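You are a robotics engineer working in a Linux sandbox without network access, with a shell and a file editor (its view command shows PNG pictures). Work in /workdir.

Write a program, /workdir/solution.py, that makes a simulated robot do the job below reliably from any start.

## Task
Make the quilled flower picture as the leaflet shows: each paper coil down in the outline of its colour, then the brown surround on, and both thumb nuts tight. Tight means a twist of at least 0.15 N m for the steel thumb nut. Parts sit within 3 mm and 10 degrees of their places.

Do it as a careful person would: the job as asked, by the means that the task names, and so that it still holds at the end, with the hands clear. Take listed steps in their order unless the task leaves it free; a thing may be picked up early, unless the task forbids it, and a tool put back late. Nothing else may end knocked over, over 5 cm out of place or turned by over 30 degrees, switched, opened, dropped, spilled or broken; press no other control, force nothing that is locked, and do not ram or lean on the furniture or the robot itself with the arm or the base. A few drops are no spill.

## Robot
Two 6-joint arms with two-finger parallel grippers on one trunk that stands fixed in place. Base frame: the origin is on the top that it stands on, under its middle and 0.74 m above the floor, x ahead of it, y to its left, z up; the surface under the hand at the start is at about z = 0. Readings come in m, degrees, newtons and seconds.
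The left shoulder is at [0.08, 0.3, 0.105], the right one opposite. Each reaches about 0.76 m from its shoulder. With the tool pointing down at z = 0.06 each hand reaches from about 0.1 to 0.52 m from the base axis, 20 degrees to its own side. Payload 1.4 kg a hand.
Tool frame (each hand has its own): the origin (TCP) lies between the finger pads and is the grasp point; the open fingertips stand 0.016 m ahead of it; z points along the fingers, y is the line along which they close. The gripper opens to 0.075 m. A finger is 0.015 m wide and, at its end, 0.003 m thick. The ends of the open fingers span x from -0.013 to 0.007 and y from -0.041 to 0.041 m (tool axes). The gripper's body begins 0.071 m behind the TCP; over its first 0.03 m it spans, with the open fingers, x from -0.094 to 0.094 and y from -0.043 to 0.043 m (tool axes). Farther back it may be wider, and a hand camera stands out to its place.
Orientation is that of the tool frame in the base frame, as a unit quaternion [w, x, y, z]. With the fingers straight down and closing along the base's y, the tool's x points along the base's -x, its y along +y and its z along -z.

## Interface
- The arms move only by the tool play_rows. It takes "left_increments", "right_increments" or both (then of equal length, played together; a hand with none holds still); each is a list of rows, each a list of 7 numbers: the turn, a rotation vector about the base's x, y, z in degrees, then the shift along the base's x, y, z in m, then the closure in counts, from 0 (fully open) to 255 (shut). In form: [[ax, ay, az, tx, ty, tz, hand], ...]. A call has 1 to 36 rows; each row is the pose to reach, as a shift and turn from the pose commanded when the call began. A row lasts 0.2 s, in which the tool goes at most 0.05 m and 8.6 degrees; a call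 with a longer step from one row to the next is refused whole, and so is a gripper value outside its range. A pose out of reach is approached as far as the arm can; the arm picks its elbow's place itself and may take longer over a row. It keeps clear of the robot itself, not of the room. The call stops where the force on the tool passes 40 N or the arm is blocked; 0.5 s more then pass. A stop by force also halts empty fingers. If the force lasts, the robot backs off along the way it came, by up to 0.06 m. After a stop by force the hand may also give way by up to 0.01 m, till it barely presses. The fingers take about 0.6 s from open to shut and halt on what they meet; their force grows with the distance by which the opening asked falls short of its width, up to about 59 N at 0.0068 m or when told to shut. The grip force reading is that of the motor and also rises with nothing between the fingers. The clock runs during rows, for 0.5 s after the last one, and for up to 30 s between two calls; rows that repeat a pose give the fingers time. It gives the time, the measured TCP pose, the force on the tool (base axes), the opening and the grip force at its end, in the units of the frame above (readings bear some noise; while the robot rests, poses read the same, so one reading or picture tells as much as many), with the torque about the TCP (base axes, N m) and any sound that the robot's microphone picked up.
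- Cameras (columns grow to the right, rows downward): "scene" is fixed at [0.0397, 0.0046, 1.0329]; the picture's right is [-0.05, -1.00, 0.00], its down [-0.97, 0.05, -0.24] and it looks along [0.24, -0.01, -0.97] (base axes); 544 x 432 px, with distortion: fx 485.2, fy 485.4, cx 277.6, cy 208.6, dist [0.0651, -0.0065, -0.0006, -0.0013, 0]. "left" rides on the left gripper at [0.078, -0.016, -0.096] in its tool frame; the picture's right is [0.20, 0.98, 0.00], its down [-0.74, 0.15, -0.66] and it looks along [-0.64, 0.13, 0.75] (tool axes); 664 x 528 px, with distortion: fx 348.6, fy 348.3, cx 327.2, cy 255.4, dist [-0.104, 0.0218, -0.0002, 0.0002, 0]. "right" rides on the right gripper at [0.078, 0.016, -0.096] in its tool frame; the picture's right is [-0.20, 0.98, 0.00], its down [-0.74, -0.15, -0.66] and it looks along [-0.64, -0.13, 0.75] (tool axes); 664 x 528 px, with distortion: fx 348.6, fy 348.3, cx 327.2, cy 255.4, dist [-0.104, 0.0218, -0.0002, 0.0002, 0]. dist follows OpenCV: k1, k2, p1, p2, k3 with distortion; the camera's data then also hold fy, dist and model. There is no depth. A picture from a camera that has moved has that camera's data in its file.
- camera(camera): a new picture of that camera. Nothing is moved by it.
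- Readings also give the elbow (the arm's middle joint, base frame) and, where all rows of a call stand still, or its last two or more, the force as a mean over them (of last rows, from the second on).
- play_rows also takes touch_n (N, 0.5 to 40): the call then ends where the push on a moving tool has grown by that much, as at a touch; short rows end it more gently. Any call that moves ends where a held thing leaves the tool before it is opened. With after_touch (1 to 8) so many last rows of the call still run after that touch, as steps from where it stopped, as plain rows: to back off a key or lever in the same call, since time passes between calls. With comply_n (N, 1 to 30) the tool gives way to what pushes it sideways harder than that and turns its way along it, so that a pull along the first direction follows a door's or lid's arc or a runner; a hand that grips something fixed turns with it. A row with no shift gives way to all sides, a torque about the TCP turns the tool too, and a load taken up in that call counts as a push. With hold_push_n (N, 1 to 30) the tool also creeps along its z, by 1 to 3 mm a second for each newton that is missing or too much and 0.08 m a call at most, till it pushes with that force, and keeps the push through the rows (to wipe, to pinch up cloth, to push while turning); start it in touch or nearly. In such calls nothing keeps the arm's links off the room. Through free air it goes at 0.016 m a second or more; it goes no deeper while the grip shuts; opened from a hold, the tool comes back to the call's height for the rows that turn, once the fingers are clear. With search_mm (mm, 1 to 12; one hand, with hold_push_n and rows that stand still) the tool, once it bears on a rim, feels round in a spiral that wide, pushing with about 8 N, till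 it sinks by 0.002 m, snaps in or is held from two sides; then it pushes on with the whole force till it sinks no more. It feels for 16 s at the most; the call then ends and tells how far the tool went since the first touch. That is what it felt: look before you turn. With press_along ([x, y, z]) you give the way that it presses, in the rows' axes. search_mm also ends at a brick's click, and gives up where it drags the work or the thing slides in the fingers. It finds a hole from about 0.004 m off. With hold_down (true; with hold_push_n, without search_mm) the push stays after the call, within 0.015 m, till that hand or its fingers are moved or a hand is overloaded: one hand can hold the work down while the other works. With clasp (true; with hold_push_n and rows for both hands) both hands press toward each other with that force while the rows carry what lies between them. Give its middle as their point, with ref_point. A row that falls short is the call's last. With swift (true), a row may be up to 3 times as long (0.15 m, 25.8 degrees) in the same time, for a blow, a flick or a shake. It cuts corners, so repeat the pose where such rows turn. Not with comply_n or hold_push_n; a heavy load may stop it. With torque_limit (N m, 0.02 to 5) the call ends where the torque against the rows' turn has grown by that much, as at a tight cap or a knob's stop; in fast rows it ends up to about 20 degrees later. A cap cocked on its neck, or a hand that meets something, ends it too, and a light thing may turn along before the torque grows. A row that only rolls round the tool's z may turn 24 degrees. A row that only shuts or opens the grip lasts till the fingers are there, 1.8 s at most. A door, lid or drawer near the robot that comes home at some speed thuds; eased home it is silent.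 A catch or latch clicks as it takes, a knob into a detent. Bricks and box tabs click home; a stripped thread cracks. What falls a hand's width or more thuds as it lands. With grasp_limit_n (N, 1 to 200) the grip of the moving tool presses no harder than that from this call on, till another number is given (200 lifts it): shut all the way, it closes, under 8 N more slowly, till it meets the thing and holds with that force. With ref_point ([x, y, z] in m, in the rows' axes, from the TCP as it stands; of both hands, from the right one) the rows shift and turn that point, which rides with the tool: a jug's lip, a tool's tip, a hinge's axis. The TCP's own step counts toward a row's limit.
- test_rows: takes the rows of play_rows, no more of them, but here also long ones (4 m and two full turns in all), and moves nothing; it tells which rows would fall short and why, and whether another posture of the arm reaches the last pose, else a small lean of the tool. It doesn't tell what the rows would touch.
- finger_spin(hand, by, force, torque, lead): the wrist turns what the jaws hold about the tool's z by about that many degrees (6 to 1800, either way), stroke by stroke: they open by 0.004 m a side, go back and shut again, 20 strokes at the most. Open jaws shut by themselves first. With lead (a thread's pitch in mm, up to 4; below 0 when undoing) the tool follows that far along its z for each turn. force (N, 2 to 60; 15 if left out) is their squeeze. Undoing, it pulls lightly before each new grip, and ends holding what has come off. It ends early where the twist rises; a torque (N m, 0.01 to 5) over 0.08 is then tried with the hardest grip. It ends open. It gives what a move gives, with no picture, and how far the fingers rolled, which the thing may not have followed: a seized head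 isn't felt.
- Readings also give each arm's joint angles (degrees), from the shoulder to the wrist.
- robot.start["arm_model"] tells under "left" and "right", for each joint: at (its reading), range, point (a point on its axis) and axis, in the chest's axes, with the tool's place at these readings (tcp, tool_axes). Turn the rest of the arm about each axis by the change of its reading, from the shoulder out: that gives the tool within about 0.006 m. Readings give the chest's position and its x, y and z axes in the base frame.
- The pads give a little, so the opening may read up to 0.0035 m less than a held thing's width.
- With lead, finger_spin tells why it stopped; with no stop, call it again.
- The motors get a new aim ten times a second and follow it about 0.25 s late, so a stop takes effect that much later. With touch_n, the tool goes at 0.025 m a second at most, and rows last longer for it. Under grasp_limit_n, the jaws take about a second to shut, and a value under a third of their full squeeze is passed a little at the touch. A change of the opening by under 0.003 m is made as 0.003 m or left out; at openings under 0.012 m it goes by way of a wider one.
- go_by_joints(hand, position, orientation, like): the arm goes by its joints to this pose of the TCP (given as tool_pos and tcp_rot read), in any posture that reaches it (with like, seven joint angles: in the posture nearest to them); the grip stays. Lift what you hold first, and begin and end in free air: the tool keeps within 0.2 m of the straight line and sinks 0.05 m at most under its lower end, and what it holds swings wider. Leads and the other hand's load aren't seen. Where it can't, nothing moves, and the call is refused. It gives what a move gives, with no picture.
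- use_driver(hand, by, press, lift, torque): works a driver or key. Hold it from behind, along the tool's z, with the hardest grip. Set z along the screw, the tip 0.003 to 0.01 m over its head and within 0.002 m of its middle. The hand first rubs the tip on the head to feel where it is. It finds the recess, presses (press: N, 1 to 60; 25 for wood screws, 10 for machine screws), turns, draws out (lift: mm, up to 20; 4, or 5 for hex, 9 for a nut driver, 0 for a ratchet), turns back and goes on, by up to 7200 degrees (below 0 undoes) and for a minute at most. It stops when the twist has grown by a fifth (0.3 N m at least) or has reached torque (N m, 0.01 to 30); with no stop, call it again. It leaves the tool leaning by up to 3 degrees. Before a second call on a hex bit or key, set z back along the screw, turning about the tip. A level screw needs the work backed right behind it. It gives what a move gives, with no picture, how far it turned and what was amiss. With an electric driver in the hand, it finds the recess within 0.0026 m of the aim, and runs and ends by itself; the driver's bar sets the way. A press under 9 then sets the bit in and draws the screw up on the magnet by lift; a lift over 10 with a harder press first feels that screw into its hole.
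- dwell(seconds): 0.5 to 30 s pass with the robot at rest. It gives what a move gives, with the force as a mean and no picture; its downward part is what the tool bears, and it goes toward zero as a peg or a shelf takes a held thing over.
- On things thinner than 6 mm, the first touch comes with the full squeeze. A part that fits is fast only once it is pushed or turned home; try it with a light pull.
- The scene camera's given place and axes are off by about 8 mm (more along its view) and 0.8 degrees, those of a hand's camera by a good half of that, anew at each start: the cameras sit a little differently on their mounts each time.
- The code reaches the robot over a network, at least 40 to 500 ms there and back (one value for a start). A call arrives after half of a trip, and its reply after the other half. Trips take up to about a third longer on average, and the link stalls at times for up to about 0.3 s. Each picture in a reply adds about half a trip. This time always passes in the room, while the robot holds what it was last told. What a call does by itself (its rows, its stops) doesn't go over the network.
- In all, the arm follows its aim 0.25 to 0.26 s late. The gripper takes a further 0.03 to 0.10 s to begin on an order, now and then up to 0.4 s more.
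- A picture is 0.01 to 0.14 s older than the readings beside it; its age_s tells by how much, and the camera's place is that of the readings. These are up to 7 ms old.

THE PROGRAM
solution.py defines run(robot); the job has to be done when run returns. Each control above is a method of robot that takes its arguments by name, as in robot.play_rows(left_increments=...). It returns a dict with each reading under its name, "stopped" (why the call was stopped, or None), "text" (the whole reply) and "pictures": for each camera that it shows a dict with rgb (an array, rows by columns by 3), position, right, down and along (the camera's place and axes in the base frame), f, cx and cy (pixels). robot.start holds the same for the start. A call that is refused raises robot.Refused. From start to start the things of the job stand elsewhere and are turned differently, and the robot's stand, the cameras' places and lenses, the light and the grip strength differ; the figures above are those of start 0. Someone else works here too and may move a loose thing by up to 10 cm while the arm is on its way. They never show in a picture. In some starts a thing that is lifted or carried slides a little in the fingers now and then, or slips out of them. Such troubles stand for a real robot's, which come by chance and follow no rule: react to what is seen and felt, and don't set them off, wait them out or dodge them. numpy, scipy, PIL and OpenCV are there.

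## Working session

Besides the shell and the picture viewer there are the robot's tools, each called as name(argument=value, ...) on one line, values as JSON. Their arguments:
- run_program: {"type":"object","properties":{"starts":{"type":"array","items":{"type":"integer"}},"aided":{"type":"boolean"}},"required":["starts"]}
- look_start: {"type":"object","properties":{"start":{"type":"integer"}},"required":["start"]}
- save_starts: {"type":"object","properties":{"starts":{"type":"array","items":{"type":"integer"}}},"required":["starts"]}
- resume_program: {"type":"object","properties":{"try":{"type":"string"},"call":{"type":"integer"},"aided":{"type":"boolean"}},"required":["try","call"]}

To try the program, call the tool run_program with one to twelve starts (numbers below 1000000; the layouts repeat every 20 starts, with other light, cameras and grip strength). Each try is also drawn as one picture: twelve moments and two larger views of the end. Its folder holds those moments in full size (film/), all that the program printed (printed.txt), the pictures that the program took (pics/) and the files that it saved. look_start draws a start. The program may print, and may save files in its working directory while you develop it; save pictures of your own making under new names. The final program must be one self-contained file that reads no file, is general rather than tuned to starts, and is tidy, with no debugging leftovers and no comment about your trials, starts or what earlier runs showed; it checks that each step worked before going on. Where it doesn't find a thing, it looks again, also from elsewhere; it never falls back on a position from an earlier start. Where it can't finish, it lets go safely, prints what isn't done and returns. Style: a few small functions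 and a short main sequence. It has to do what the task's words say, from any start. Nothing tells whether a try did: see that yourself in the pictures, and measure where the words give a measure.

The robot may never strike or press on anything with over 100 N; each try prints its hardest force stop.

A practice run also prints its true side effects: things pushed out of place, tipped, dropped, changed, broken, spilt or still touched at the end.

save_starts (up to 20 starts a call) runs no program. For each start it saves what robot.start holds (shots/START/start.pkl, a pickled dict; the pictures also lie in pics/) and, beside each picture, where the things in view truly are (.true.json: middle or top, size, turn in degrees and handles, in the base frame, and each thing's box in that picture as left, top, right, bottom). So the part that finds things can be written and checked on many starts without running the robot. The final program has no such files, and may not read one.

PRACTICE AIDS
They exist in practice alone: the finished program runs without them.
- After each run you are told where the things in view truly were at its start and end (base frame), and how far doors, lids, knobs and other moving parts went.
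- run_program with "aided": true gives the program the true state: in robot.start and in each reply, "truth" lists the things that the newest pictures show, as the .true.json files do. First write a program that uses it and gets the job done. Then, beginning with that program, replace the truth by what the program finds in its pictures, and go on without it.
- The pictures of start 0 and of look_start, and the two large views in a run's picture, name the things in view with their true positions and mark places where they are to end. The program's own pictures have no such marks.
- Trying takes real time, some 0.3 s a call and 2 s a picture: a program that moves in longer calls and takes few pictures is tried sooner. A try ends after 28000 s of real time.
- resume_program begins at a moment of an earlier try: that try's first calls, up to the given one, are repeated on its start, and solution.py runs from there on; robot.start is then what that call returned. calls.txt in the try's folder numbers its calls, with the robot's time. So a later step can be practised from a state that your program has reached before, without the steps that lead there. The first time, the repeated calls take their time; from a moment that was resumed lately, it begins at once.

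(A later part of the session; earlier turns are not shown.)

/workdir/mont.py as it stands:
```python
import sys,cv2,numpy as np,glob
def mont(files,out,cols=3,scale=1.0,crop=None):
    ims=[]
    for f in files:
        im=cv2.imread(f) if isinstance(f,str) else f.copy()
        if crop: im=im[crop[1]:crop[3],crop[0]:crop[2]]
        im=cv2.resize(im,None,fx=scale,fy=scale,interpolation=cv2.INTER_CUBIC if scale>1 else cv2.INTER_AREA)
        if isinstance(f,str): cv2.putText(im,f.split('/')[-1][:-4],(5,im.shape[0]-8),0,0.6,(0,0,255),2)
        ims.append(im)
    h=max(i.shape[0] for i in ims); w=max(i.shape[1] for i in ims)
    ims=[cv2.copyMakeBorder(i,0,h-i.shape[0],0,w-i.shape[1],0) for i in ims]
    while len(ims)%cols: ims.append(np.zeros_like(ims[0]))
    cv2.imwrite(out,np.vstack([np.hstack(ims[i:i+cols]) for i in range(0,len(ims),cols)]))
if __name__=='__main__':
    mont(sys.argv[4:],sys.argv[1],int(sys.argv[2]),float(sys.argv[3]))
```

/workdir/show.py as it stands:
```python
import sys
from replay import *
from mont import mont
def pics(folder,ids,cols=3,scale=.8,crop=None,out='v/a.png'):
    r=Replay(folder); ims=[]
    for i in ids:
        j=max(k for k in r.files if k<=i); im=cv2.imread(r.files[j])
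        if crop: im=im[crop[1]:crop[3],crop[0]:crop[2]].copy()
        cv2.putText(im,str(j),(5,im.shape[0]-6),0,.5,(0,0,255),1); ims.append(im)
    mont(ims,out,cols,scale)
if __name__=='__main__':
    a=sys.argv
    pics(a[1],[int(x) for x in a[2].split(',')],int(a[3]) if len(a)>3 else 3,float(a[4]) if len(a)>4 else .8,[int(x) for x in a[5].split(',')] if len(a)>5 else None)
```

run_program(starts=[2,4,7,10], aided=true)

```text
start 2: the program ran to its end; ended at 193 s after 114 calls; force stops 1, the hardest at 41 N; side effects: qu frame is still touched; picture: runs/011_start2/film.png
truly, at the start (base frame, m): centre coil middle [0.179, -0.087, 0.025], turned 81.0 degrees; petal coil middle [0.129, -0.168, 0.009], turned -91.0 degrees; petal coil middle [0.291, -0.196, 0.025], turned -147.0 degrees; petal coil middle [0.25, -0.071, 0.025], turned 175.0 degrees; petal coil middle [0.487, -0.208, 0.025], turned 53.0 degrees; petal coil middle [0.442, -0.298, 0.025], turned -170.0 degrees; leaf coil middle [0.408, -0.134, 0.025], turned -131.0 degrees; bud coil middle [0.211, -0.331, 0.009], turned 0.0 degrees; leaf coil middle [0.306, -0.308, 0.025], turned 45.0 degrees; bud coil middle [0.443, -0.012, 0.025], turned -120.0 degrees; picture surround middle [0.285, 0.35, 0.03], turned -90.0 degrees; steel thumb nut middle [0.351, -0.084, 0.023], turned 41.0 degrees; steel thumb nut middle [0.479, 0.19, 0.023], turned 132.0 degrees; quilling board middle [0.33, 0.085, 0.013], turned -90.0 degrees; picture panel middle [0.285, 0.085, 0.034], turned -90.0 degrees; quilling leaflet middle [0.613, 0.1, 0.133], turned -90.0 degrees
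truly, at the end (base frame, m): centre coil middle [0.179, -0.087, 0.025], turned 81.0 degrees; petal coil middle [0.129, -0.168, 0.009], turned -91.0 degrees; petal coil middle [0.291, -0.196, 0.025], turned -147.0 degrees; petal coil middle [0.25, -0.071, 0.025], turned 175.0 degrees; petal coil middle [0.487, -0.208, 0.025], turned 53.0 degrees; petal coil middle [0.442, -0.298, 0.025], turned -170.0 degrees; leaf coil middle [0.224, 0.054, 0.037], turned -70.0 degrees; bud coil middle [0.211, -0.331, 0.009], turned 0.0 degrees; leaf coil middle [0.306, -0.308, 0.025], turned 45.0 degrees; bud coil middle [0.262, 0.019, 0.039], turned 147.0 degrees; picture surround middle [0.284, 0.085, 0.046], turned -90.0 degrees; steel thumb nut middle [0.351, -0.084, 0.023], turned 41.0 degrees; steel thumb nut middle [0.479, 0.19, 0.023], turned 132.0 degrees; picture panel middle [0.285, 0.085, 0.034], turned -90.0 degrees; quilling board middle [0.33, 0.085, 0.013], turned -90.0 degrees; quilling leaflet middle [0.613, 0.1, 0.133], turned -90.0 degrees
in hand 0.66 134 [ 4.5 -0.   0.1  0.7 -1.6  0.4] [4.  0.8 2.4 0.6 1.5 0.5]
[89]   in hand 0.71 131 [-3.9 -0.2  0.2 -0.5  1.4 -0.5] [5.1 0.8 2.7 0.8 1.7 0.5]
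[91]   in hand 0.65 133 [ 0.7  0.   0.  -0.2 -0.2  0. ] [4.4 0.8 2.5 0.5 1.6 0.5]
[91]   stage 0 0 [-1.5  2.  -0.8] [-1.2  1.9 -3.8] [2.1, -1.3, -0.3] [-0.4 -0.2 -0.1]
[94]   in hand 0.66 134 [-0.3 -0.   0.   0.2  0.1  0. ] [4.4 0.8 2.6 0.7 1.7 0.5]
[94]   stage 0 0 [ 0.1 -0.1 -0.9] [ 0.3 -0.1 -1. ] [-2.0, -0.3, -1.0] [-0.5 -0.2 -0.1]
[97]   in hand 0.46 133 [ 2.   0.1 -0.2 -5.8 -0.  -0.2] [5.9 0.8 2.9 0.9 2.1 0.5]
[97]   stage 1 0 [-2.2  0.6  0.2] [ -1.3   0.5 -21.5] [-1.4, -0.6, 0.4] [-0.5 -0.2 -0.1]
[100]   in hand 0.6 142 [ 3.1  0.3  0.1  0.5  0.4 -0.2] [6.5 0.8 2.7 0.8 2.5 0.7]
[100]   stage 2 0 [-4.8  0.9 -0.6] [-4.7  0.9 -0. ] [1.7, -0.3, -0.3] [-0.5 -0.2 -0.1]
[103]   in hand 0.71 139 [-5.4  1.4 -2.2 -1.6 -0.5  0.3] [6.8 0.5 2.1 0.8 1.9 0.5]
[103]   stage 3 0 [0.4 2.5 3.9] [ 0.4  2.3 -2.8] [-1.1, -0.6, 0.5] [-0.5 -0.2 -0.1]
[106]   in hand 0.69 139 [-3.9  0.4 -3.2 -1.5  1.  -0.5] [7.  0.6 2.1 0.7 1.7 0.5]
[106]   stage 3 1 [4.3 3.2 2.1] [ 4.7  3.  -5.7] [1.3, 0.0, -0.7] [-0.5 -0.2 -0.1]
[109]   in hand 0.69 138 [-1.1 -0.2 -0.8 -0.   1.4 -0. ] [6.8 0.6 2.2 0.8 1.6 0.5]
[109]   stage 4 0 [4.3 2.9 2.9] [4.5 2.9 2.3] [3.4, 1.9, 5.6] [-0.5 -0.2 -0.1]
[112]   in hand 0.6 141 [-8.6 -0.7 -2.4  0.6 -0.8  0.7] [8.3 0.5 1.8 0.5 1.5 0.5]
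[112]   stage 5 0 [12.5  2.1 11.1] [10.7  2.1 12.4] [3.0, 5.5, 24.1] [-0.5 -0.2 -0.1]
Traceback (most recent call last):
  File "solution.py", line 1504, in run
    _run(_P) if STATE is None else resume(restored(_P))
    ~~~~^^^^
  File "solution.py", line 1423, in run
    lay_surround(bench)
    ~~~~~~~~~~~~^^^^^^^
  File "solution.py", line 1491, in g
    return f(bench, *a)
  File "solution.py", line 1364, in lay_surround
    arm.follow([pose(np.r_[2 * way, 0]) @ goal @ inv(held) for way in COMPASS[::2]] + [goal @ inv(held)], 4)
    ~~~~~~~~~~^^^^^^^^^^^^^^^^^^^^^^^^^^^^^^^^^^^^^^^^^^^^^^^^^^^^^^^^^^^^^^^^^^^^^^^^^^^^^^^^^^^^^^^^^^^^^^
  File "solution.py", line 618, in follow
    self.play(part)
    ~~~~~~~~~^^^^^^
  File "solution.py", line 607, in play
    raise Setback(f"the {self.side} arm stopped: {reply['stopped'] or 'out of reach'}")
<run_path>.Setback: the left arm stopped: stopped in row 9 (left hand): the force on the tool passed its limit at 41 N (the readings are from after the stop); the commanded pose is now the measured one

[114] cpu 7 robot time 192.3

start 4: the program ran to its end; ended at 177 s after 117 calls; force stops 1, the hardest at 45 N; side effects: qu frame is still touched; picture: runs/011_start4/film.png
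truly, at the start (base frame, m): centre coil middle [0.178, -0.007, 0.009], turned 70.0 degrees; petal coil middle [0.225, -0.348, 0.025], turned -6.0 degrees; petal coil middle [0.496, -0.216, 0.025], turned -153.0 degrees; petal coil middle [0.192, -0.136, 0.009], turned -71.0 degrees; petal coil middle [0.345, -0.218, 0.025], turned -147.0 degrees; petal coil middle [0.358, -0.349, 0.025], turned 78.0 degrees; leaf coil middle [0.414, -0.167, 0.025], turned 47.0 degrees; bud coil middle [0.183, -0.25, 0.009], turned -106.0 degrees; leaf coil middle [0.501, -0.347, 0.025], turned -50.0 degrees; bud coil middle [0.513, -0.011, 0.025], turned 120.0 degrees; picture surround middle [0.335, 0.3, 0.03], turned -90.0 degrees; steel thumb nut middle [0.515, -0.09, 0.023], turned 2.0 degrees; steel thumb nut middle [0.473, 0.141, 0.023], turned 71.0 degrees; quilling board middle [0.38, 0.035, 0.013], turned -90.0 degrees; picture panel middle [0.335, 0.035, 0.034], turned -90.0 degrees; orange t-shirt middle [0.394, 0.607, 0.038], its own corners (two of the hem, then the upper outer ends) [[0.35, 0.622, 0.005], [0.405, 0.625, 0.005], [0.493, 0.626, 0.005], [0.349, 0.555, 0.005]], the middle of its top edge [0.424, 0.605, 0.061], 19% lying open
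truly, at the end (base frame, m): centre coil middle [0.178, -0.007, 0.009], turned 70.0 degrees; petal coil middle [0.225, -0.348, 0.025], turned -6.0 degrees; petal coil middle [0.496, -0.216, 0.025], turned -153.0 degrees; petal coil middle [0.192, -0.136, 0.009], turned -71.0 degrees; petal coil middle [0.345, -0.218, 0.025], turned -147.0 degrees; petal coil middle [0.358, -0.349, 0.025], turned 78.0 degrees; leaf coil middle [0.273, 0.004, 0.037], turned 110.0 degrees; bud coil middle [0.183, -0.25, 0.009], turned -106.0 degrees; leaf coil middle [0.501, -0.347, 0.025], turned -50.0 degrees; bud coil middle [0.311, -0.032, 0.039], turned 120.0 degrees; picture surround middle [0.332, 0.032, 0.061], turned -90.0 degrees; steel thumb nut middle [0.515, -0.09, 0.023], turned 2.0 degrees; picture panel middle [0.335, 0.035, 0.034], turned -90.0 degrees; quilling board middle [0.38, 0.035, 0.013], turned -90.0 degrees; quilling leaflet middle [0.665, 0.035, 0.133], turned -90.0 degrees
.67 134 [-0.5  0.2  1.   0.8  0.9 -0.1] [4.7 0.4 1.7 0.6 1.4 0.4]
[91]   stage 0 0 [ 1.3  0.7 -2.6] [ 2.3  0.7 -2.6] [2.4, -2.6, -0.1] [-0.3  0.  -0.1]
[94]   in hand 0.83 137 [-7.2  0.1  0.1 -2.3  1.  -0.4] [4.1 0.4 1.7 0.8 1.3 0.4]
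[94]   stage 0 0 [ 8.1  2.4 -1. ] [10.1  2.2 -8.9] [1.2, 0.0, -0.5] [-0.3 -0.  -0.1]
[97]   in hand 0.77 142 [-2.1  0.3  1.2  0.9  1.4 -0.3] [5.  0.4 1.7 0.5 1.3 0.4]
[97]   stage 0 0 [ 1.7  1.1 -1.8] [2.7 1.2 0.7] [2.7, -0.3, -0.9] [-0.4 -0.  -0.1]
[100]   in hand 0.87 143 [-1.2  0.2  0.8  0.2  0.2 -0.1] [4.3 0.4 1.6 0.7 1.1 0.3]
[100]   stage 0 0 [-0.6  0.2 -1.4] [-0.8  0.2 -0.3] [6.4, -2.2, -0.9] [-0.4 -0.  -0.1]
[103]   in hand 0.89 145 [-2.   0.1  0.3 -0.4  0.1 -0.1] [4.4 0.4 1.5 0.5 1.2 0.4]
[103]   stage 1 0 [ 2.8 -1.1  2.4] [ 2.6 -1.1  0.7] [0.7, 0.5, 0.7] [-0.4 -0.  -0.1]
[106]   in hand 0.9 145 [-0.4 -0.3  0.7 -0.  -0.6  0.3] [4.2 0.4 1.7 0.7 1.2 0.4]
[106]   stage 2 0 [ 3.1 -1.6  1.6] [ 1.6 -1.6  4.3] [1.8, 0.1, 5.3] [-0.5 -0.  -0.1]
[109]   in hand 0.79 146 [ 4.6  0.6  1.5 -0.7  3.3 -0.8] [5.5 0.4 2.  0.9 1.5 0.4]
[109]   stage 2 1 [-1.6 -0.9  0.2] [-0.1 -0.9 -0.9] [3.7, -1.2, 8.0] [-0.5 -0.1 -0.1]
[112]   in hand 0.83 151 [-6.1 -0.3 -1.5  0.9 -2.2  0.7] [3.9 0.4 1.9 0.5 1.3 0.4]
[112]   stage 3 0 [ 4.4 -1.1 11.9] [ 3.2 -0.8 17.5] [2.4, 0.8, 23.0] [-0.5 -0.1 -0.1]
[115]   in hand 0.83 148 [ 0.3 -0.1 -0.5 -0.1  0.3  0.1] [4.3 0.4 1.6 0.5 1.3 0.4]
[115]   stage 3 1 [ 3.9 -1.3 12.2] [ 2.6 -1.2 14.7] [5.1, -0.2, 29.1] [-0.6 -0.1 -0. ]
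Traceback (most recent call last):
  File "solution.py", line 1504, in run
    _run(_P) if STATE is None else resume(restored(_P))
    ~~~~^^^^
  File "solution.py", line 1423, in run
    lay_surround(bench)
    ~~~~~~~~~~~~^^^^^^^
  File "solution.py", line 1491, in g
    return f(bench, *a)
  File "solution.py", line 1364, in lay_surround
    arm.follow([pose(np.r_[2 * way, 0]) @ goal @ inv(held) for way in COMPASS[::2]] + [goal @ inv(held)], 4)
    ~~~~~~~~~~^^^^^^^^^^^^^^^^^^^^^^^^^^^^^^^^^^^^^^^^^^^^^^^^^^^^^^^^^^^^^^^^^^^^^^^^^^^^^^^^^^^^^^^^^^^^^^
  File "solution.py", line 618, in follow
    self.play(part)
    ~~~~~~~~~^^^^^^
  File "solution.py", line 607, in play
    raise Setback(f"the {self.side} arm stopped: {reply['stopped'] or 'out of reach'}")
<run_path>.Setback: the left arm stopped: stopped in row 4 (left hand): the force on the tool passed its limit at 45 N (the readings are from after the stop); the commanded pose is now the measured one

[117] cpu 7 robot time 176.9

start 7: the program ran to its end; ended at 214 s after 166 calls; force stops 0; side effects: none; picture: runs/011_start7/film.png
truly, at the start (base frame, m): centre coil middle [0.176, -0.003, 0.009], turned -139.0 degrees; petal coil middle [0.27, -0.065, 0.025], turned -50.0 degrees; petal coil middle [0.538, -0.063, 0.025], turned -38.0 degrees; petal coil middle [0.28, 0.008, 0.025], turned 48.0 degrees; petal coil middle [0.48, -0.043, 0.025], turned 77.0 degrees; petal coil middle [0.328, -0.133, 0.025], turned -92.0 degrees; leaf coil middle [0.393, -0.033, 0.025], turned 170.0 degrees; bud coil middle [0.206, -0.105, 0.009], turned 90.0 degrees; leaf coil middle [0.488, -0.158, 0.025], turned -95.0 degrees; bud coil middle [0.494, 0.077, 0.025], turned 118.0 degrees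; picture surround middle [0.335, 0.45, 0.03], turned -90.0 degrees; steel thumb nut middle [0.525, 0.024, 0.023], turned -68.0 degrees; steel thumb nut middle [0.54, 0.24, 0.023], turned 113.0 degrees; quilling board middle [0.38, 0.185, 0.013], turned -90.0 degrees; picture panel middle [0.335, 0.185, 0.034], turned -90.0 degrees; quilling leaflet middle [0.665, 0.185, 0.133], turned -90.0 degrees
truly, at the end (base frame, m): centre coil middle [0.176, -0.003, 0.009], turned -139.0 degrees; petal coil middle [0.27, -0.065, 0.025], turned -50.0 degrees; petal coil middle [0.538, -0.063, 0.025], turned -38.0 degrees; petal coil middle [0.28, 0.008, 0.025], turned 48.0 degrees; petal coil middle [0.48, -0.043, 0.025], turned 77.0 degrees; petal coil middle [0.328, -0.133, 0.025], turned -92.0 degrees; leaf coil middle [0.274, 0.154, 0.037], turned 110.0 degrees; bud coil middle [0.206, -0.105, 0.009], turned 90.0 degrees; leaf coil middle [0.488, -0.158, 0.025], turned -95.0 degrees; bud coil middle [0.31, 0.119, 0.037], turned -96.0 degrees; picture surround middle [0.334, 0.185, 0.034], turned -90.0 degrees; steel thumb nut middle [0.525, 0.024, 0.023], turned -68.0 degrees; steel thumb nut middle [0.54, 0.24, 0.023], turned 113.0 degrees; picture panel middle [0.334, 0.185, 0.034], turned -90.0 degrees; quilling board middle [0.38, 0.185, 0.013], turned -90.0 degrees; quilling leaflet middle [0.665, 0.185, 0.133], turned -90.0 degrees
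-0.1  0.   0.  -0.   0.  -0. ] [0.5 0.5 1.2 0.3 0.9 0.3]
[122]   stage 0 0 [-0.6 -0.4 -0.5] [-1.2 -0.4  0.2] [1.1, -1.6, -0.3] [-0.5 -0.   0.1]
[125]   in hand 0.63 195 [ 0.3 -0.  -0.   0.1 -0.1  0.1] [0.5 0.5 1.3 0.4 0.9 0.3]
[125]   stage 0 0 [-0.6 -0.6 -0.6] [-1.1 -0.6 -1. ] [2.7, -1.7, -0.3] [-0.5 -0.   0.1]
[128]   in hand 0.7 197 [-0.   0.1  0.3 -0.1  0.  -0. ] [0.6 0.5 1.3 0.3 0.9 0.3]
[128]   stage 0 0 [ 0.4 -0.6  0.5] [ 0.1 -0.6  0.3] [0.5, -0.7, -0.2] [-0.5 -0.   0.1]
[131]   in hand 0.66 197 [ 0.1 -0.1 -0.4  0.1  0.1 -0.1] [0.5 0.5 1.3 0.3 0.9 0.3]
[131]   stage 1 0 [-0.1 -1.3  2.1] [-0.9 -1.2 -0.5] [0.0, -0.8, -0.2] [-0.5 -0.   0.1]
[134]   in hand 0.69 196 [-0.  -0.  -0.  -0.1  0.2 -0. ] [0.5 0.5 1.3 0.3 0.9 0.3]
[134]   stage 2 0 [-0.3 -0.9 -0. ] [-0.5 -0.9  0.8] [2.8, -2.7, -0.4] [-0.5 -0.   0.1]
[137]   in hand 0.65 197 [-0. -0. -0.  0.  0. -0.] [0.5 0.5 1.2 0.3 0.8 0.3]
[137]   stage 3 0 [ 0.  -1.1  7.1] [-0.7 -1.   3.2] [-1.3, 1.7, 7.5] [-0.5 -0.   0.1]
[140]   in hand 0.68 197 [ 0.   0.1  0.2 -0.1 -0.1 -0. ] [0.5 0.5 1.3 0.3 0.9 0.3]
[140]   stage 3 1 [-0.2 -1.1  6.8] [-0.9 -1.   4.9] [2.7, -1.6, 16.0] [-0.5 -0.   0. ]
[143]   in hand 0.65 196 [ 0.   0.   0.1  0.  -0.1 -0. ] [0.5 0.5 1.3 0.3 0.9 0.3]
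[143]   stage 3 2 [-0.7 -1.   6.7] [-1.3 -0.9  3.6] [4.0, -1.0, 21.2] [-0.5 -0.  -0. ]
[146]   in hand 0.66 195 [ 0.1  0.   0.1  0.  -0.   0. ] [0.5 0.5 1.2 0.3 0.8 0.3]
[146]   stage 2 0 [-0.9 -0.8 -3.4] [-0.4 -0.8 -1.9] [-2.9, 2.0, 7.2] [-0.6 -0.   0. ]
[149]   in hand 0.65 196 [-0.1 -0.1 -0.2  0.   0.1 -0. ] [0.5 0.5 1.2 0.3 0.8 0.3]
[149]   stage 3 0 [-0.8 -1.   6.8] [-1.4 -0.9  3.7] [2.3, 0.7, 20.5] [-0.6 -0.  -0. ]
[152]   in hand 0.67 196 [-0. -0. -0. -0.  0. -0.] [0.5 0.5 1.3 0.3 0.9 0.3]
[152]   stage 3 1 [-1.3 -1.   6.8] [-1.4 -1.   4.4] [3.7, -1.0, 24.9] [-0.6 -0.  -0. ]
[155]   in hand 0.64 196 [-0.  -0.  -0.1  0.   0.1 -0. ] [0.5 0.5 1.3 0.3 0.8 0.3]
[155]   stage 3 2 [-1.7 -1.   6.8] [-1.8 -0.9  3.6] [2.9, -1.9, 28.0] [-0.7 -0.  -0.1]
[158]   in hand 0.76 196 [-0.   0.  -0.  -0.3  0.  -0.1] [0.5 0.5 1.2 0.3 0.9 0.3]
[158]   stage 2 0 [-1.8 -0.7 -3.2] [-2.3 -0.7 -2.7] [3.9, -3.3, 20.4] [-0.7  0.  -0.1]
[161]   in hand 0.76 194 [ 0.2  0.1  0.4  0.  -0.3  0.1] [0.5 0.5 1.2 0.3 0.9 0.3]
[161]   stage 3 0 [-2.  -0.8  6.4] [-2.3 -0.6  0.8] [1.1, -0.8, 26.6] [-0.7 -0.  -0.1]
[166] surround 0.63 328 [  0.4   1.5 -11.7  -0.3   0.3   0.4] [3.1 0.9 1.2 0.9 1.5 0.7]
[166]   laid [-1.7  0.7  2.8  0.4  0.9  0.5]
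[166] cpu 8 robot time 214.0

start 10: the program ran to its end; ended at 191 s after 158 calls; force stops 0; side effects: none; picture: runs/011_start10/film.png
truly, at the start (base frame, m): centre coil middle [0.175, -0.109, 0.009], turned 175.0 degrees; petal coil middle [0.232, -0.33, 0.025], turned -95.0 degrees; petal coil middle [0.441, -0.197, 0.025], turned -177.0 degrees; petal coil middle [0.261, -0.16, 0.025], turned -41.0 degrees; petal coil middle [0.523, -0.233, 0.025], turned -56.0 degrees; petal coil middle [0.518, -0.292, 0.025], turned 51.0 degrees; leaf coil middle [0.42, -0.14, 0.025], turned -20.0 degrees; bud coil middle [0.183, -0.297, 0.009], turned -104.0 degrees; leaf coil middle [0.331, -0.219, 0.025], turned -106.0 degrees; bud coil middle [0.522, -0.162, 0.025], turned -117.0 degrees; picture surround middle [0.335, 0.3, 0.03], turned -90.0 degrees; steel thumb nut middle [0.52, -0.086, 0.023], turned 60.0 degrees; steel thumb nut middle [0.477, 0.187, 0.023], turned 125.0 degrees; quilling board middle [0.38, 0.035, 0.013], turned -90.0 degrees; picture panel middle [0.335, 0.035, 0.034], turned -90.0 degrees; orange t-shirt middle [0.394, 0.607, 0.038], its own corners (two of the hem, then the upper outer ends) [[0.35, 0.622, 0.005], [0.405, 0.625, 0.005], [0.493, 0.626, 0.005], [0.349, 0.555, 0.005]], the middle of its top edge [0.424, 0.605, 0.061], 19% lying open
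truly, at the end (base frame, m): centre coil middle [0.175, -0.109, 0.009], turned 175.0 degrees; petal coil middle [0.232, -0.33, 0.025], turned -95.0 degrees; petal coil middle [0.441, -0.197, 0.025], turned -177.0 degrees; petal coil middle [0.261, -0.16, 0.025], turned -41.0 degrees; petal coil middle [0.523, -0.233, 0.025], turned -56.0 degrees; petal coil middle [0.518, -0.292, 0.025], turned 51.0 degrees; leaf coil middle [0.274, 0.004, 0.037], turned 110.0 degrees; bud coil middle [0.183, -0.297, 0.009], turned -104.0 degrees; leaf coil middle [0.331, -0.219, 0.025], turned -106.0 degrees; bud coil middle [0.311, -0.031, 0.037], turned 0.0 degrees; picture surround middle [0.329, 0.033, 0.057], turned -91.0 degrees; steel thumb nut middle [0.52, -0.086, 0.023], turned 60.0 degrees; steel thumb nut middle [0.477, 0.187, 0.023], turned 125.0 degrees; picture panel middle [0.335, 0.035, 0.034], turned -90.0 degrees; quilling board middle [0.38, 0.035, 0.013], turned -90.0 degrees; quilling leaflet middle [0.668, 0.059, 0.133], turned -92.0 degrees
   stage 0 0 [-2.1 -0.1 -3.1] [-1.6 -0.  -1.9] [-0.9, 2.8, 9.7] [-0.7 -0.1 -0.1]
[126]   in hand 0.71 138 [ 1.1 -0.   0.   0.2 -0.2  0.1] [4.1 0.8 2.5 0.5 1.5 0.5]
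[126]   stage 0 0 [-3.2 -0.2 -3.1] [-3.1 -0.1 -2.9] [0.7, 0.5, 5.0] [-0.7 -0.1 -0.1]
[129]   in hand 0.67 138 [ 1.6  0.  -0.   0.1 -0.5  0.1] [4.5 0.8 2.5 0.6 1.5 0.5]
[129]   stage 0 0 [-4.8 -0.1 -3.1] [-5.3 -0.1 -2.9] [-4.1, 2.0, 0.7] [-0.7 -0.1 -0.1]
[132]   in hand 0.71 136 [-0.4 -0.   0.  -0.1 -0.   0. ] [4.2 0.8 2.5 0.5 1.5 0.5]
[132]   stage 0 0 [-0.4 -0.7 -3.4] [-1.1 -0.7 -4.3] [-3.0, 0.5, -1.7] [-0.7 -0.1 -0.1]
[135]   in hand 0.76 136 [-1.9  0.  -0.  -0.3  0.5 -0.2] [3.8 0.8 2.5 0.5 1.4 0.4]
[135]   stage 0 0 [ 3.4 -0.9 -2.8] [ 3.3 -0.9 -4.6] [-2.5, 0.9, -1.5] [-0.7 -0.1 -0.1]
[138]   in hand 0.8 139 [-0.7 -0.  -0.  -0.1  0.2 -0.1] [3.7 0.8 2.5 0.5 1.4 0.4]
[138]   stage 0 0 [ 2.7  0.9 -3.1] [ 3.3  0.8 -4.1] [3.0, -0.7, -0.6] [-0.8 -0.1 -0.2]
[141]   in hand 0.84 139 [ 0. -0.  0.  0.  0. -0.] [3.7 0.8 2.5 0.5 1.4 0.4]
[141]   stage 0 0 [ 2.6  0.9 -1.6] [ 3.3  0.9 -2.1] [2.3, -0.4, -1.0] [-0.8 -0.1 -0.1]
[144]   in hand 0.83 139 [ 0.1  0.  -0.  -0.  -0.   0. ] [3.7 0.8 2.5 0.5 1.4 0.4]
[144]   stage 0 0 [ 2.2  0.9 -1.7] [ 3.1  0.9 -2.3] [3.5, -1.1, -0.7] [-0.8 -0.1 -0.1]
[147]   in hand 0.83 139 [-0.2 -0.   0.  -0.   0.1 -0. ] [3.7 0.8 2.5 0.5 1.4 0.4]
[147]   stage 0 0 [ 2.2  0.9 -0.2] [ 2.   0.9 -0.9] [-1.9, 1.8, -1.7] [-0.8 -0.1 -0.1]
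[150]   in hand 0.83 139 [-0.  0.  0.  0.  0. -0.] [3.7 0.8 2.5 0.5 1.4 0.4]
[150]   stage 0 0 [ 1.7  0.1 -0.2] [ 0.9  0.  -0.9] [-0.7, 0.4, -1.9] [-0.8 -0.1 -0.1]
[153]   in hand 0.83 139 [-0.1 -0.  -0.  -0.1 -0.1  0. ] [3.7 0.8 2.5 0.5 1.4 0.4]
[153]   stage 0 0 [-0.4 -1.  -0.4] [-1.5 -1.  -0.2] [3.1, -2.4, -1.6] [-0.8 -0.1 -0.1]
[158] surround 0.37 391 [-4.3  2.  -7.5 -1.1 -0.3  0.4] [0.9 0.8 1.3 1.3 0.9 0.6]
Traceback (most recent call last):
  File "solution.py", line 1504, in run
    _run(_P) if STATE is None else resume(restored(_P))
    ~~~~^^^^
  File "solution.py", line 1423, in run
    lay_surround(bench)
    ~~~~~~~~~~~~^^^^^^^
  File "solution.py", line 1491, in g
    return f(bench, *a)
  File "solution.py", line 1382, in lay_surround
    see_surround(bench, arm, spread((2, 2, 3), (1, 1, 1)), 6)
    ~~~~~~~~~~~~^^^^^^^^^^^^^^^^^^^^^^^^^^^^^^^^^^^^^^^^^^^^^
  File "solution.py", line 1323, in see_surround
    raise Setback("the surround is not where it was")
<run_path>.Setback: the surround is not where it was

[158] cpu 7 robot time 190.3
```

```bash
cd /workdir && for s in 2 4; do head -42 runs/011_start$s/printed.txt | cut -c1-170; done; python show.py runs/011_start2 79,81,83,86,89,97 3 .7
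```

```text
[4] surround [ 0.4 -0.2  0.7  0.7  0.3  0.2]
[27] green right final 0 [ 123.  -219.7   25. ] 1 tilt 0
[31] in hand 0.74 [ 1.3 -0.1 -1.   0.6  0.5 -0.1] free [ 2.6 -0.4 -2.4  4.4  2.  -0.4] at [ 0.4 -0.1 15.4] 18.0
[33] in hand 0.5 [ 0.2  0.  -0.2  0.1  0.3 -0.1] free [ 1.7  0.4 -2.1 -0.5  1.9  0.3] at [ 0.6 -0.1 15.2] 18.0
[33]   off [-0.9  0.5 20.7 -0.4 -0.3  0.1] [0.3, 1.8, 1.1]
[35] in hand 0.57 [ 0.2  0.  -0.2  0.1  0.2  0. ] free [ 1.1  0.3 -1.3 -0.3  1.2  0.3] at [ 0.8 -0.1 15. ] 18.0
[35]   off [-0.7  0.2 12.8 -0.3 -0.4  0. ] [0.9, 3.0, 1.0]
[37] in hand 0.61 [ 0.2  0.  -0.2  0.1  0.1  0. ] free [ 0.7  0.1 -0.9  0.2  0.7  0.1] at [ 1.  -0.  14.8] 18.0
[37]   off [ 0.2  0.5  9.8  0.  -0.1 -0. ] [-0.3, 0.0, 1.4]
[39] in hand 0.6 [ 0.1  0.  -0.2  0.1  0.2  0. ] free [ 0.5  0.  -0.6  0.5  0.6  0.1] at [ 1.1 -0.  14.6] 18.0
[39]   off [ 0.2  0.2  9.6 -0.1 -0.2 -0.1] [-0.5, 0.9, 1.0]
[41] in hand 0.66 [ 0.1  0.  -0.1  0.1  0.3  0.1] free [ 0.9  0.1 -1.   0.8  1.2  0.1] at [ 1.2 -0.  14.5] 18.0
[41]   off [ 0.4 -1.1  2.1 -0.7 -0.5 -0.3] [0.3, 0.6, 3.1]
[44]   seated 0.77 [ 0.1  0.4  0.1 -0.3 -0.2 -0.3] [ 0.6 -0.7  1.9 -1.6 -2.8 -0.2]
[49] teal right final 0 [158.3 -96.9  24.1] 0 tilt 0
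[53] in hand 0.04 [-3.8  2.2  0.1  0.2  0.1  4.7] free [ -5.8   4.5  -2.5 -16.7 -14.   -7.7] at [-4.8  2.2 16.8] 17.2
[53] the teal part can't be seen in the hand
[58] teal right final 0 [158.3 -97.6  24.1] 0 tilt 0
[62] in hand 0.57 [-1.1 -0.6 -0.3  0.2  0.1 -3. ] free [  0.7  -0.3  -2.6   0.8   0.7 -11.4] at [-1.6 -0.6 16.4] 16.8
[65] in hand 0.57 [ 0.2  0.1 -0.3  0.  -0.6 -1. ] free [  3.3   1.   -4.5  -1.8  -0.5 -20.9] at [-1.4 -0.5 16. ] 16.8
[65]   off [ 1.4 -0.2 23.3  0.2 -0.4  0. ] [1.3, 0.3, 0.7]
[67] in hand 0.58 [ 0.1  0.1 -0.3  0.  -0.4 -1.1] free [  3.3   1.   -4.6  -1.7   0.1 -22.1] at [-1.2 -0.5 15.7] 16.8
[67]   off [ 0.  -0.1 13.4  0.3 -0.4  0. ] [0.7, 0.0, 0.7]
[69] in hand 0.59 [ 0.1  0.  -0.3 -0.  -0.3 -1.1] free [  3.    0.9  -4.   -2.    0.3 -19.6] at [-1.1 -0.4 15.4] 16.8
[69]   off [-0.5  0.1  8.6  0.3 -0.2  0. ] [0.7, 2.9, 0.5]
[71] in hand 0.59 [ 0.2  0.  -0.3  0.  -0.2 -1.4] free [  3.6   1.   -4.6  -1.6   1.5 -20. ] at [-0.9 -0.4 15.1] 16.8
[71]   off [-0.8 -0.1  8.8  0.4 -0.3  0. ] [-0.3, 1.0, 0.1]
[73] in hand 0.57 [-0.4 -0.1 -0.1 -0.1  0.6 -1.5] free [  3.3   0.9  -4.4  -2.2   3.7 -18.6] at [-1.3 -0.5 15. ] 16.8
[73]   off [-0.5  0.6  4.5  0.1  0.4  0. ] [-0.2, -0.5, 6.3]
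[76]   seated 0.04 [-3.1  2.6 -0.   0.   0.  -0.5] [-3.8  2.8 -0.5  1.6  6.7 -4.9]
[76] left [ -0.  103.   12.7] [ -0.  103.   12.7   0.    0.    0. ]
[80] surround 0.7 373 [-0.4  0.   1.  -0.2  0.8  0.2] [1.2 1.3 1.3 0.9 1.  0.7]
[82] surround 0.53 188 [-0.5  0.7  0.2 -0.2 -0.  -0.1] [4.  0.7 2.6 0.5 0.9 0.3]
[84] surround 0.53 176 [ 1.  -0.2  0.4 -0.1 -0.2 -0.1] [3.2 0.6 1.7 0.4 0.9 0.3]
[85] opening 23.2
[87]   in hand 0.66 134 [ 4.5 -0.   0.1  0.7 -1.6  0.4] [4.  0.8 2.4 0.6 1.5 0.5]
[89]   in hand 0.71 131 [-3.9 -0.2  0.2 -0.5  1.4 -0.5] [5.1 0.8 2.7 0.8 1.7 0.5]
[91]   in hand 0.65 133 [ 0.7  0.   0.  -0.2 -0.2  0. ] [4.4 0.8 2.5 0.5 1.6 0.5]
[91]   stage 0 0 [-1.5  2.  -0.8] [-1.2  1.9 -3.8] [2.1, -1.3, -0.3] [-0.4 -0.2 -0.1]
[94]   in hand 0.66 134 [-0.3 -0.   0.   0.2  0.1  0. ] [4.4 0.8 2.6 0.7 1.7 0.5]
[94]   stage 0 0 [ 0.1 -0.1 -0.9] [ 0.3 -0.1 -1. ] [-2.0, -0.3, -1.0] [-0.5 -0.2 -0.1]
[97]   in hand 0.46 133 [ 2.   0.1 -0.2 -5.8 -0.  -0.2] [5.9 0.8 2.9 0.9 2.1 0.5]
[4] surround [-0.4  0.4  1.8  0.5  0.1  0.2]
[27] green right final 0 [  78.6 -202.5   25.1] 0 tilt 0
[30] in hand 0.85 [ 0.1  0.  -1.4  0.6  0.2  0. ] free [ 2.8  0.5 -4.4  0.3  3.1  0.5] at [-0.5  0.  15.4] 18.0
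[32] in hand 0.68 [ 0.3 -0.1 -0.3  0.1  0.4  0. ] free [ 2.1  0.2 -2.4  0.8  2.4  0.2] at [-0.2 -0.  15.1] 18.0
[32]   off [-2.   2.8 20.9 -0.4 -0.5  0.1] [0.6, 2.4, -0.1]
[34] in hand 0.75 [ 0.4  0.1 -0.5  0.2  0.3 -0.1] free [ 1.5 -0.3 -1.7  4.2  1.5 -0.5] at [ 0.3  0.  14.6] 18.0
[34]   off [-0.3  0.1 13.3 -0.6 -0.4  0. ] [-0.3, -0.8, -1.1]
[36] in hand 0.8 [ 0.3  0.  -0.4  0.2  0.4 -0. ] free [ 1.2 -0.1 -1.4  2.2  1.5 -0.1] at [ 0.6  0.1 14.2] 18.0
[36]   off [ 0.3  0.7  8.8 -0.4 -0.6 -0.1] [-3.4, -5.6, -2.0]
[38] in hand 0.8 [ 0.3  0.  -0.4  0.1  0.3  0.2] free [ 1.  -0.3 -1.2  3.8  1.1 -0.3] at [ 0.9  0.1 13.9] 18.0
[38]   off [ 0.4  0.1  8.5 -0.3 -0.2  0. ] [-0.2, 1.4, 0.4]
[40] in hand 0.83 [ 0.2  0.  -0.2  0.1  1.   0. ] free [ 1.  -0.2 -1.1  2.9  1.9 -0.3] at [ 1.1  0.1 13.6] 18.0
[40]   off [ 0.7 -1.3  2.4 -1.3 -0.4 -0.2] [1.9, 3.6, 6.5]
[43]   seated 0.85 [ 0.1  0.4  0.1 -0.4 -0.3  0.2] [ 1.6 -2.8  5.1 -2.6 -7.3  0.5]
[49] the teal part is not where it was
[58] teal left final 0 [188.3  38.6  24.2] 0 tilt 10
[61] in hand 0.6 [-1.3  0.5 -0.1 -0.   0.1 -0.5] free [-0.8  0.6 -0.2 -1.1  2.4  2.7] at [-3.5  0.5 17. ] 16.8
[63] in hand 0.5 [ 0.   0.  -0.  -0.   0.  -0.4] free [ 0.3  0.1 -0.3 -0.6  0.3 -0.9] at [-3.5  0.6 17. ] 16.8
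[63]   off [-2.2 -1.8 23.3 -0.3 -0.2  0. ] [0.7, -0.9, 0.1]
[65] in hand 0.52 [ 0.   0.  -0.1 -0.  -0.1 -0.2] free [ 0.5  0.1 -0.6 -0.6  0.3 -1.6] at [-3.4  0.6 16.9] 16.8
[65]   off [-3.   1.7 12.8 -0.1 -0.1  0. ] [-1.6, 1.6, -0.1]
[67] in hand 0.52 [ 0.   0.  -0.1 -0.  -0.  -0.4] free [ 0.6  0.  -0.6 -0.8  0.9 -0.9] at [-3.4  0.6 16.9] 16.8
[67]   off [-1.5  0.9  9.  -0.1  0.   0. ] [-0.7, -1.9, -0.9]
[69] in hand 0.53 [ 0.  -0.  -0.1 -0.  -0.  -0.1] free [ 0.5 -0.1 -0.5 -0.   0.7 -0.4] at [-3.3  0.6 16.8] 16.8
[69]   off [-1.4  1.1  8.9 -0.2 -0.   0. ] [-0.1, 0.7, 0.5]
[71] in hand 0.54 [-0.1  0.1 -0.   0.1  0.   0.4] free [ 0.7 -0.2 -0.9  1.3  0.5 -2.3] at [-3.4  0.7 16.8] 16.8
[71]   off [-1.7  2.   4.9  0.  -0.3 -0. ] [0.5, -6.0, 8.9]
[74]   seated 0.08 [ 4.   5.1 -0.   0.  -0.  -0.5] [ 5.7  5.1  1.  -0.9 -6.2  4.3]
[74] left [ -0.  103.   12.7] [ -0.  103.   12.7   0.    0.    0. ]
[77] surround 0.82 359 [-0.7  0.2 -1.  -0.5 -0.1 -0.1] [2.1 0.8 0.9 0.8 0.9 0.5]
[79] surround 0.55 196 [ 0.   0.3 -0.2 -0.   0.1 -0.1] [4.3 0.6 2.6 0.4 0.9 0.3]
[81] surround 0.58 184 [ 0.1 -0.1  0.2  0.  -0.1 -0. ] [3.  0.5 1.7 0.4 0.8 0.3]
[82] opening 23.3
[84]   in hand 0.73 142 [ 4.3  0.2  1.2  0.7 -2.2  0.5] [4.  0.5 1.9 0.5 1.2 0.4]
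[86]   in hand 0.72 137 [ 4.6  0.1  0.4  0.4 -2.4  0.6] [4.  0.5 1.6 0.7 1.4 0.4]
[88]   in hand 0.7 133 [-1.4  0.1  0.5 -0.2 -0.  -0. ] [4.6 0.4 1.9 0.9 1.4 0.4]
[88]   stage 0 0 [ 1.6 -0.2 -1. ] [ 1.3 -0.3 -4.2] [-3.5, 0.7, -1.5] [-0.3  0.  -0.1]
[91]   in hand 0.67 134 [-0.5  0.2  1.   0.8  0.9 -0.1] [4.7 0.4 1.7 0.6 1.4 0.4]
[91]   stage 0 0 [ 1.3  0.7 -2.6] [ 2.3  0.7 -2.6] [2.4, -2.6, -0.1] [-0.3  0.  -0.1]
[94]   in hand 0.83 137 [-7.2  0.1  0.1 -2.3  1.  -0.4] [4.1 0.4 1.7 0.8 1.3 0.4]
[94]   stage 0 0 [ 8.1  2.4 -1. ] [10.1  2.2 -8.9] [1.2, 0.0, -0.5] [-0.3 -0.  -0.1]
[97]   in hand 0.77 142 [-2.1  0.3  1.2  0.9  1.4 -0.3] [5.  0.4 1.7 0.5 1.3 0.4]
```

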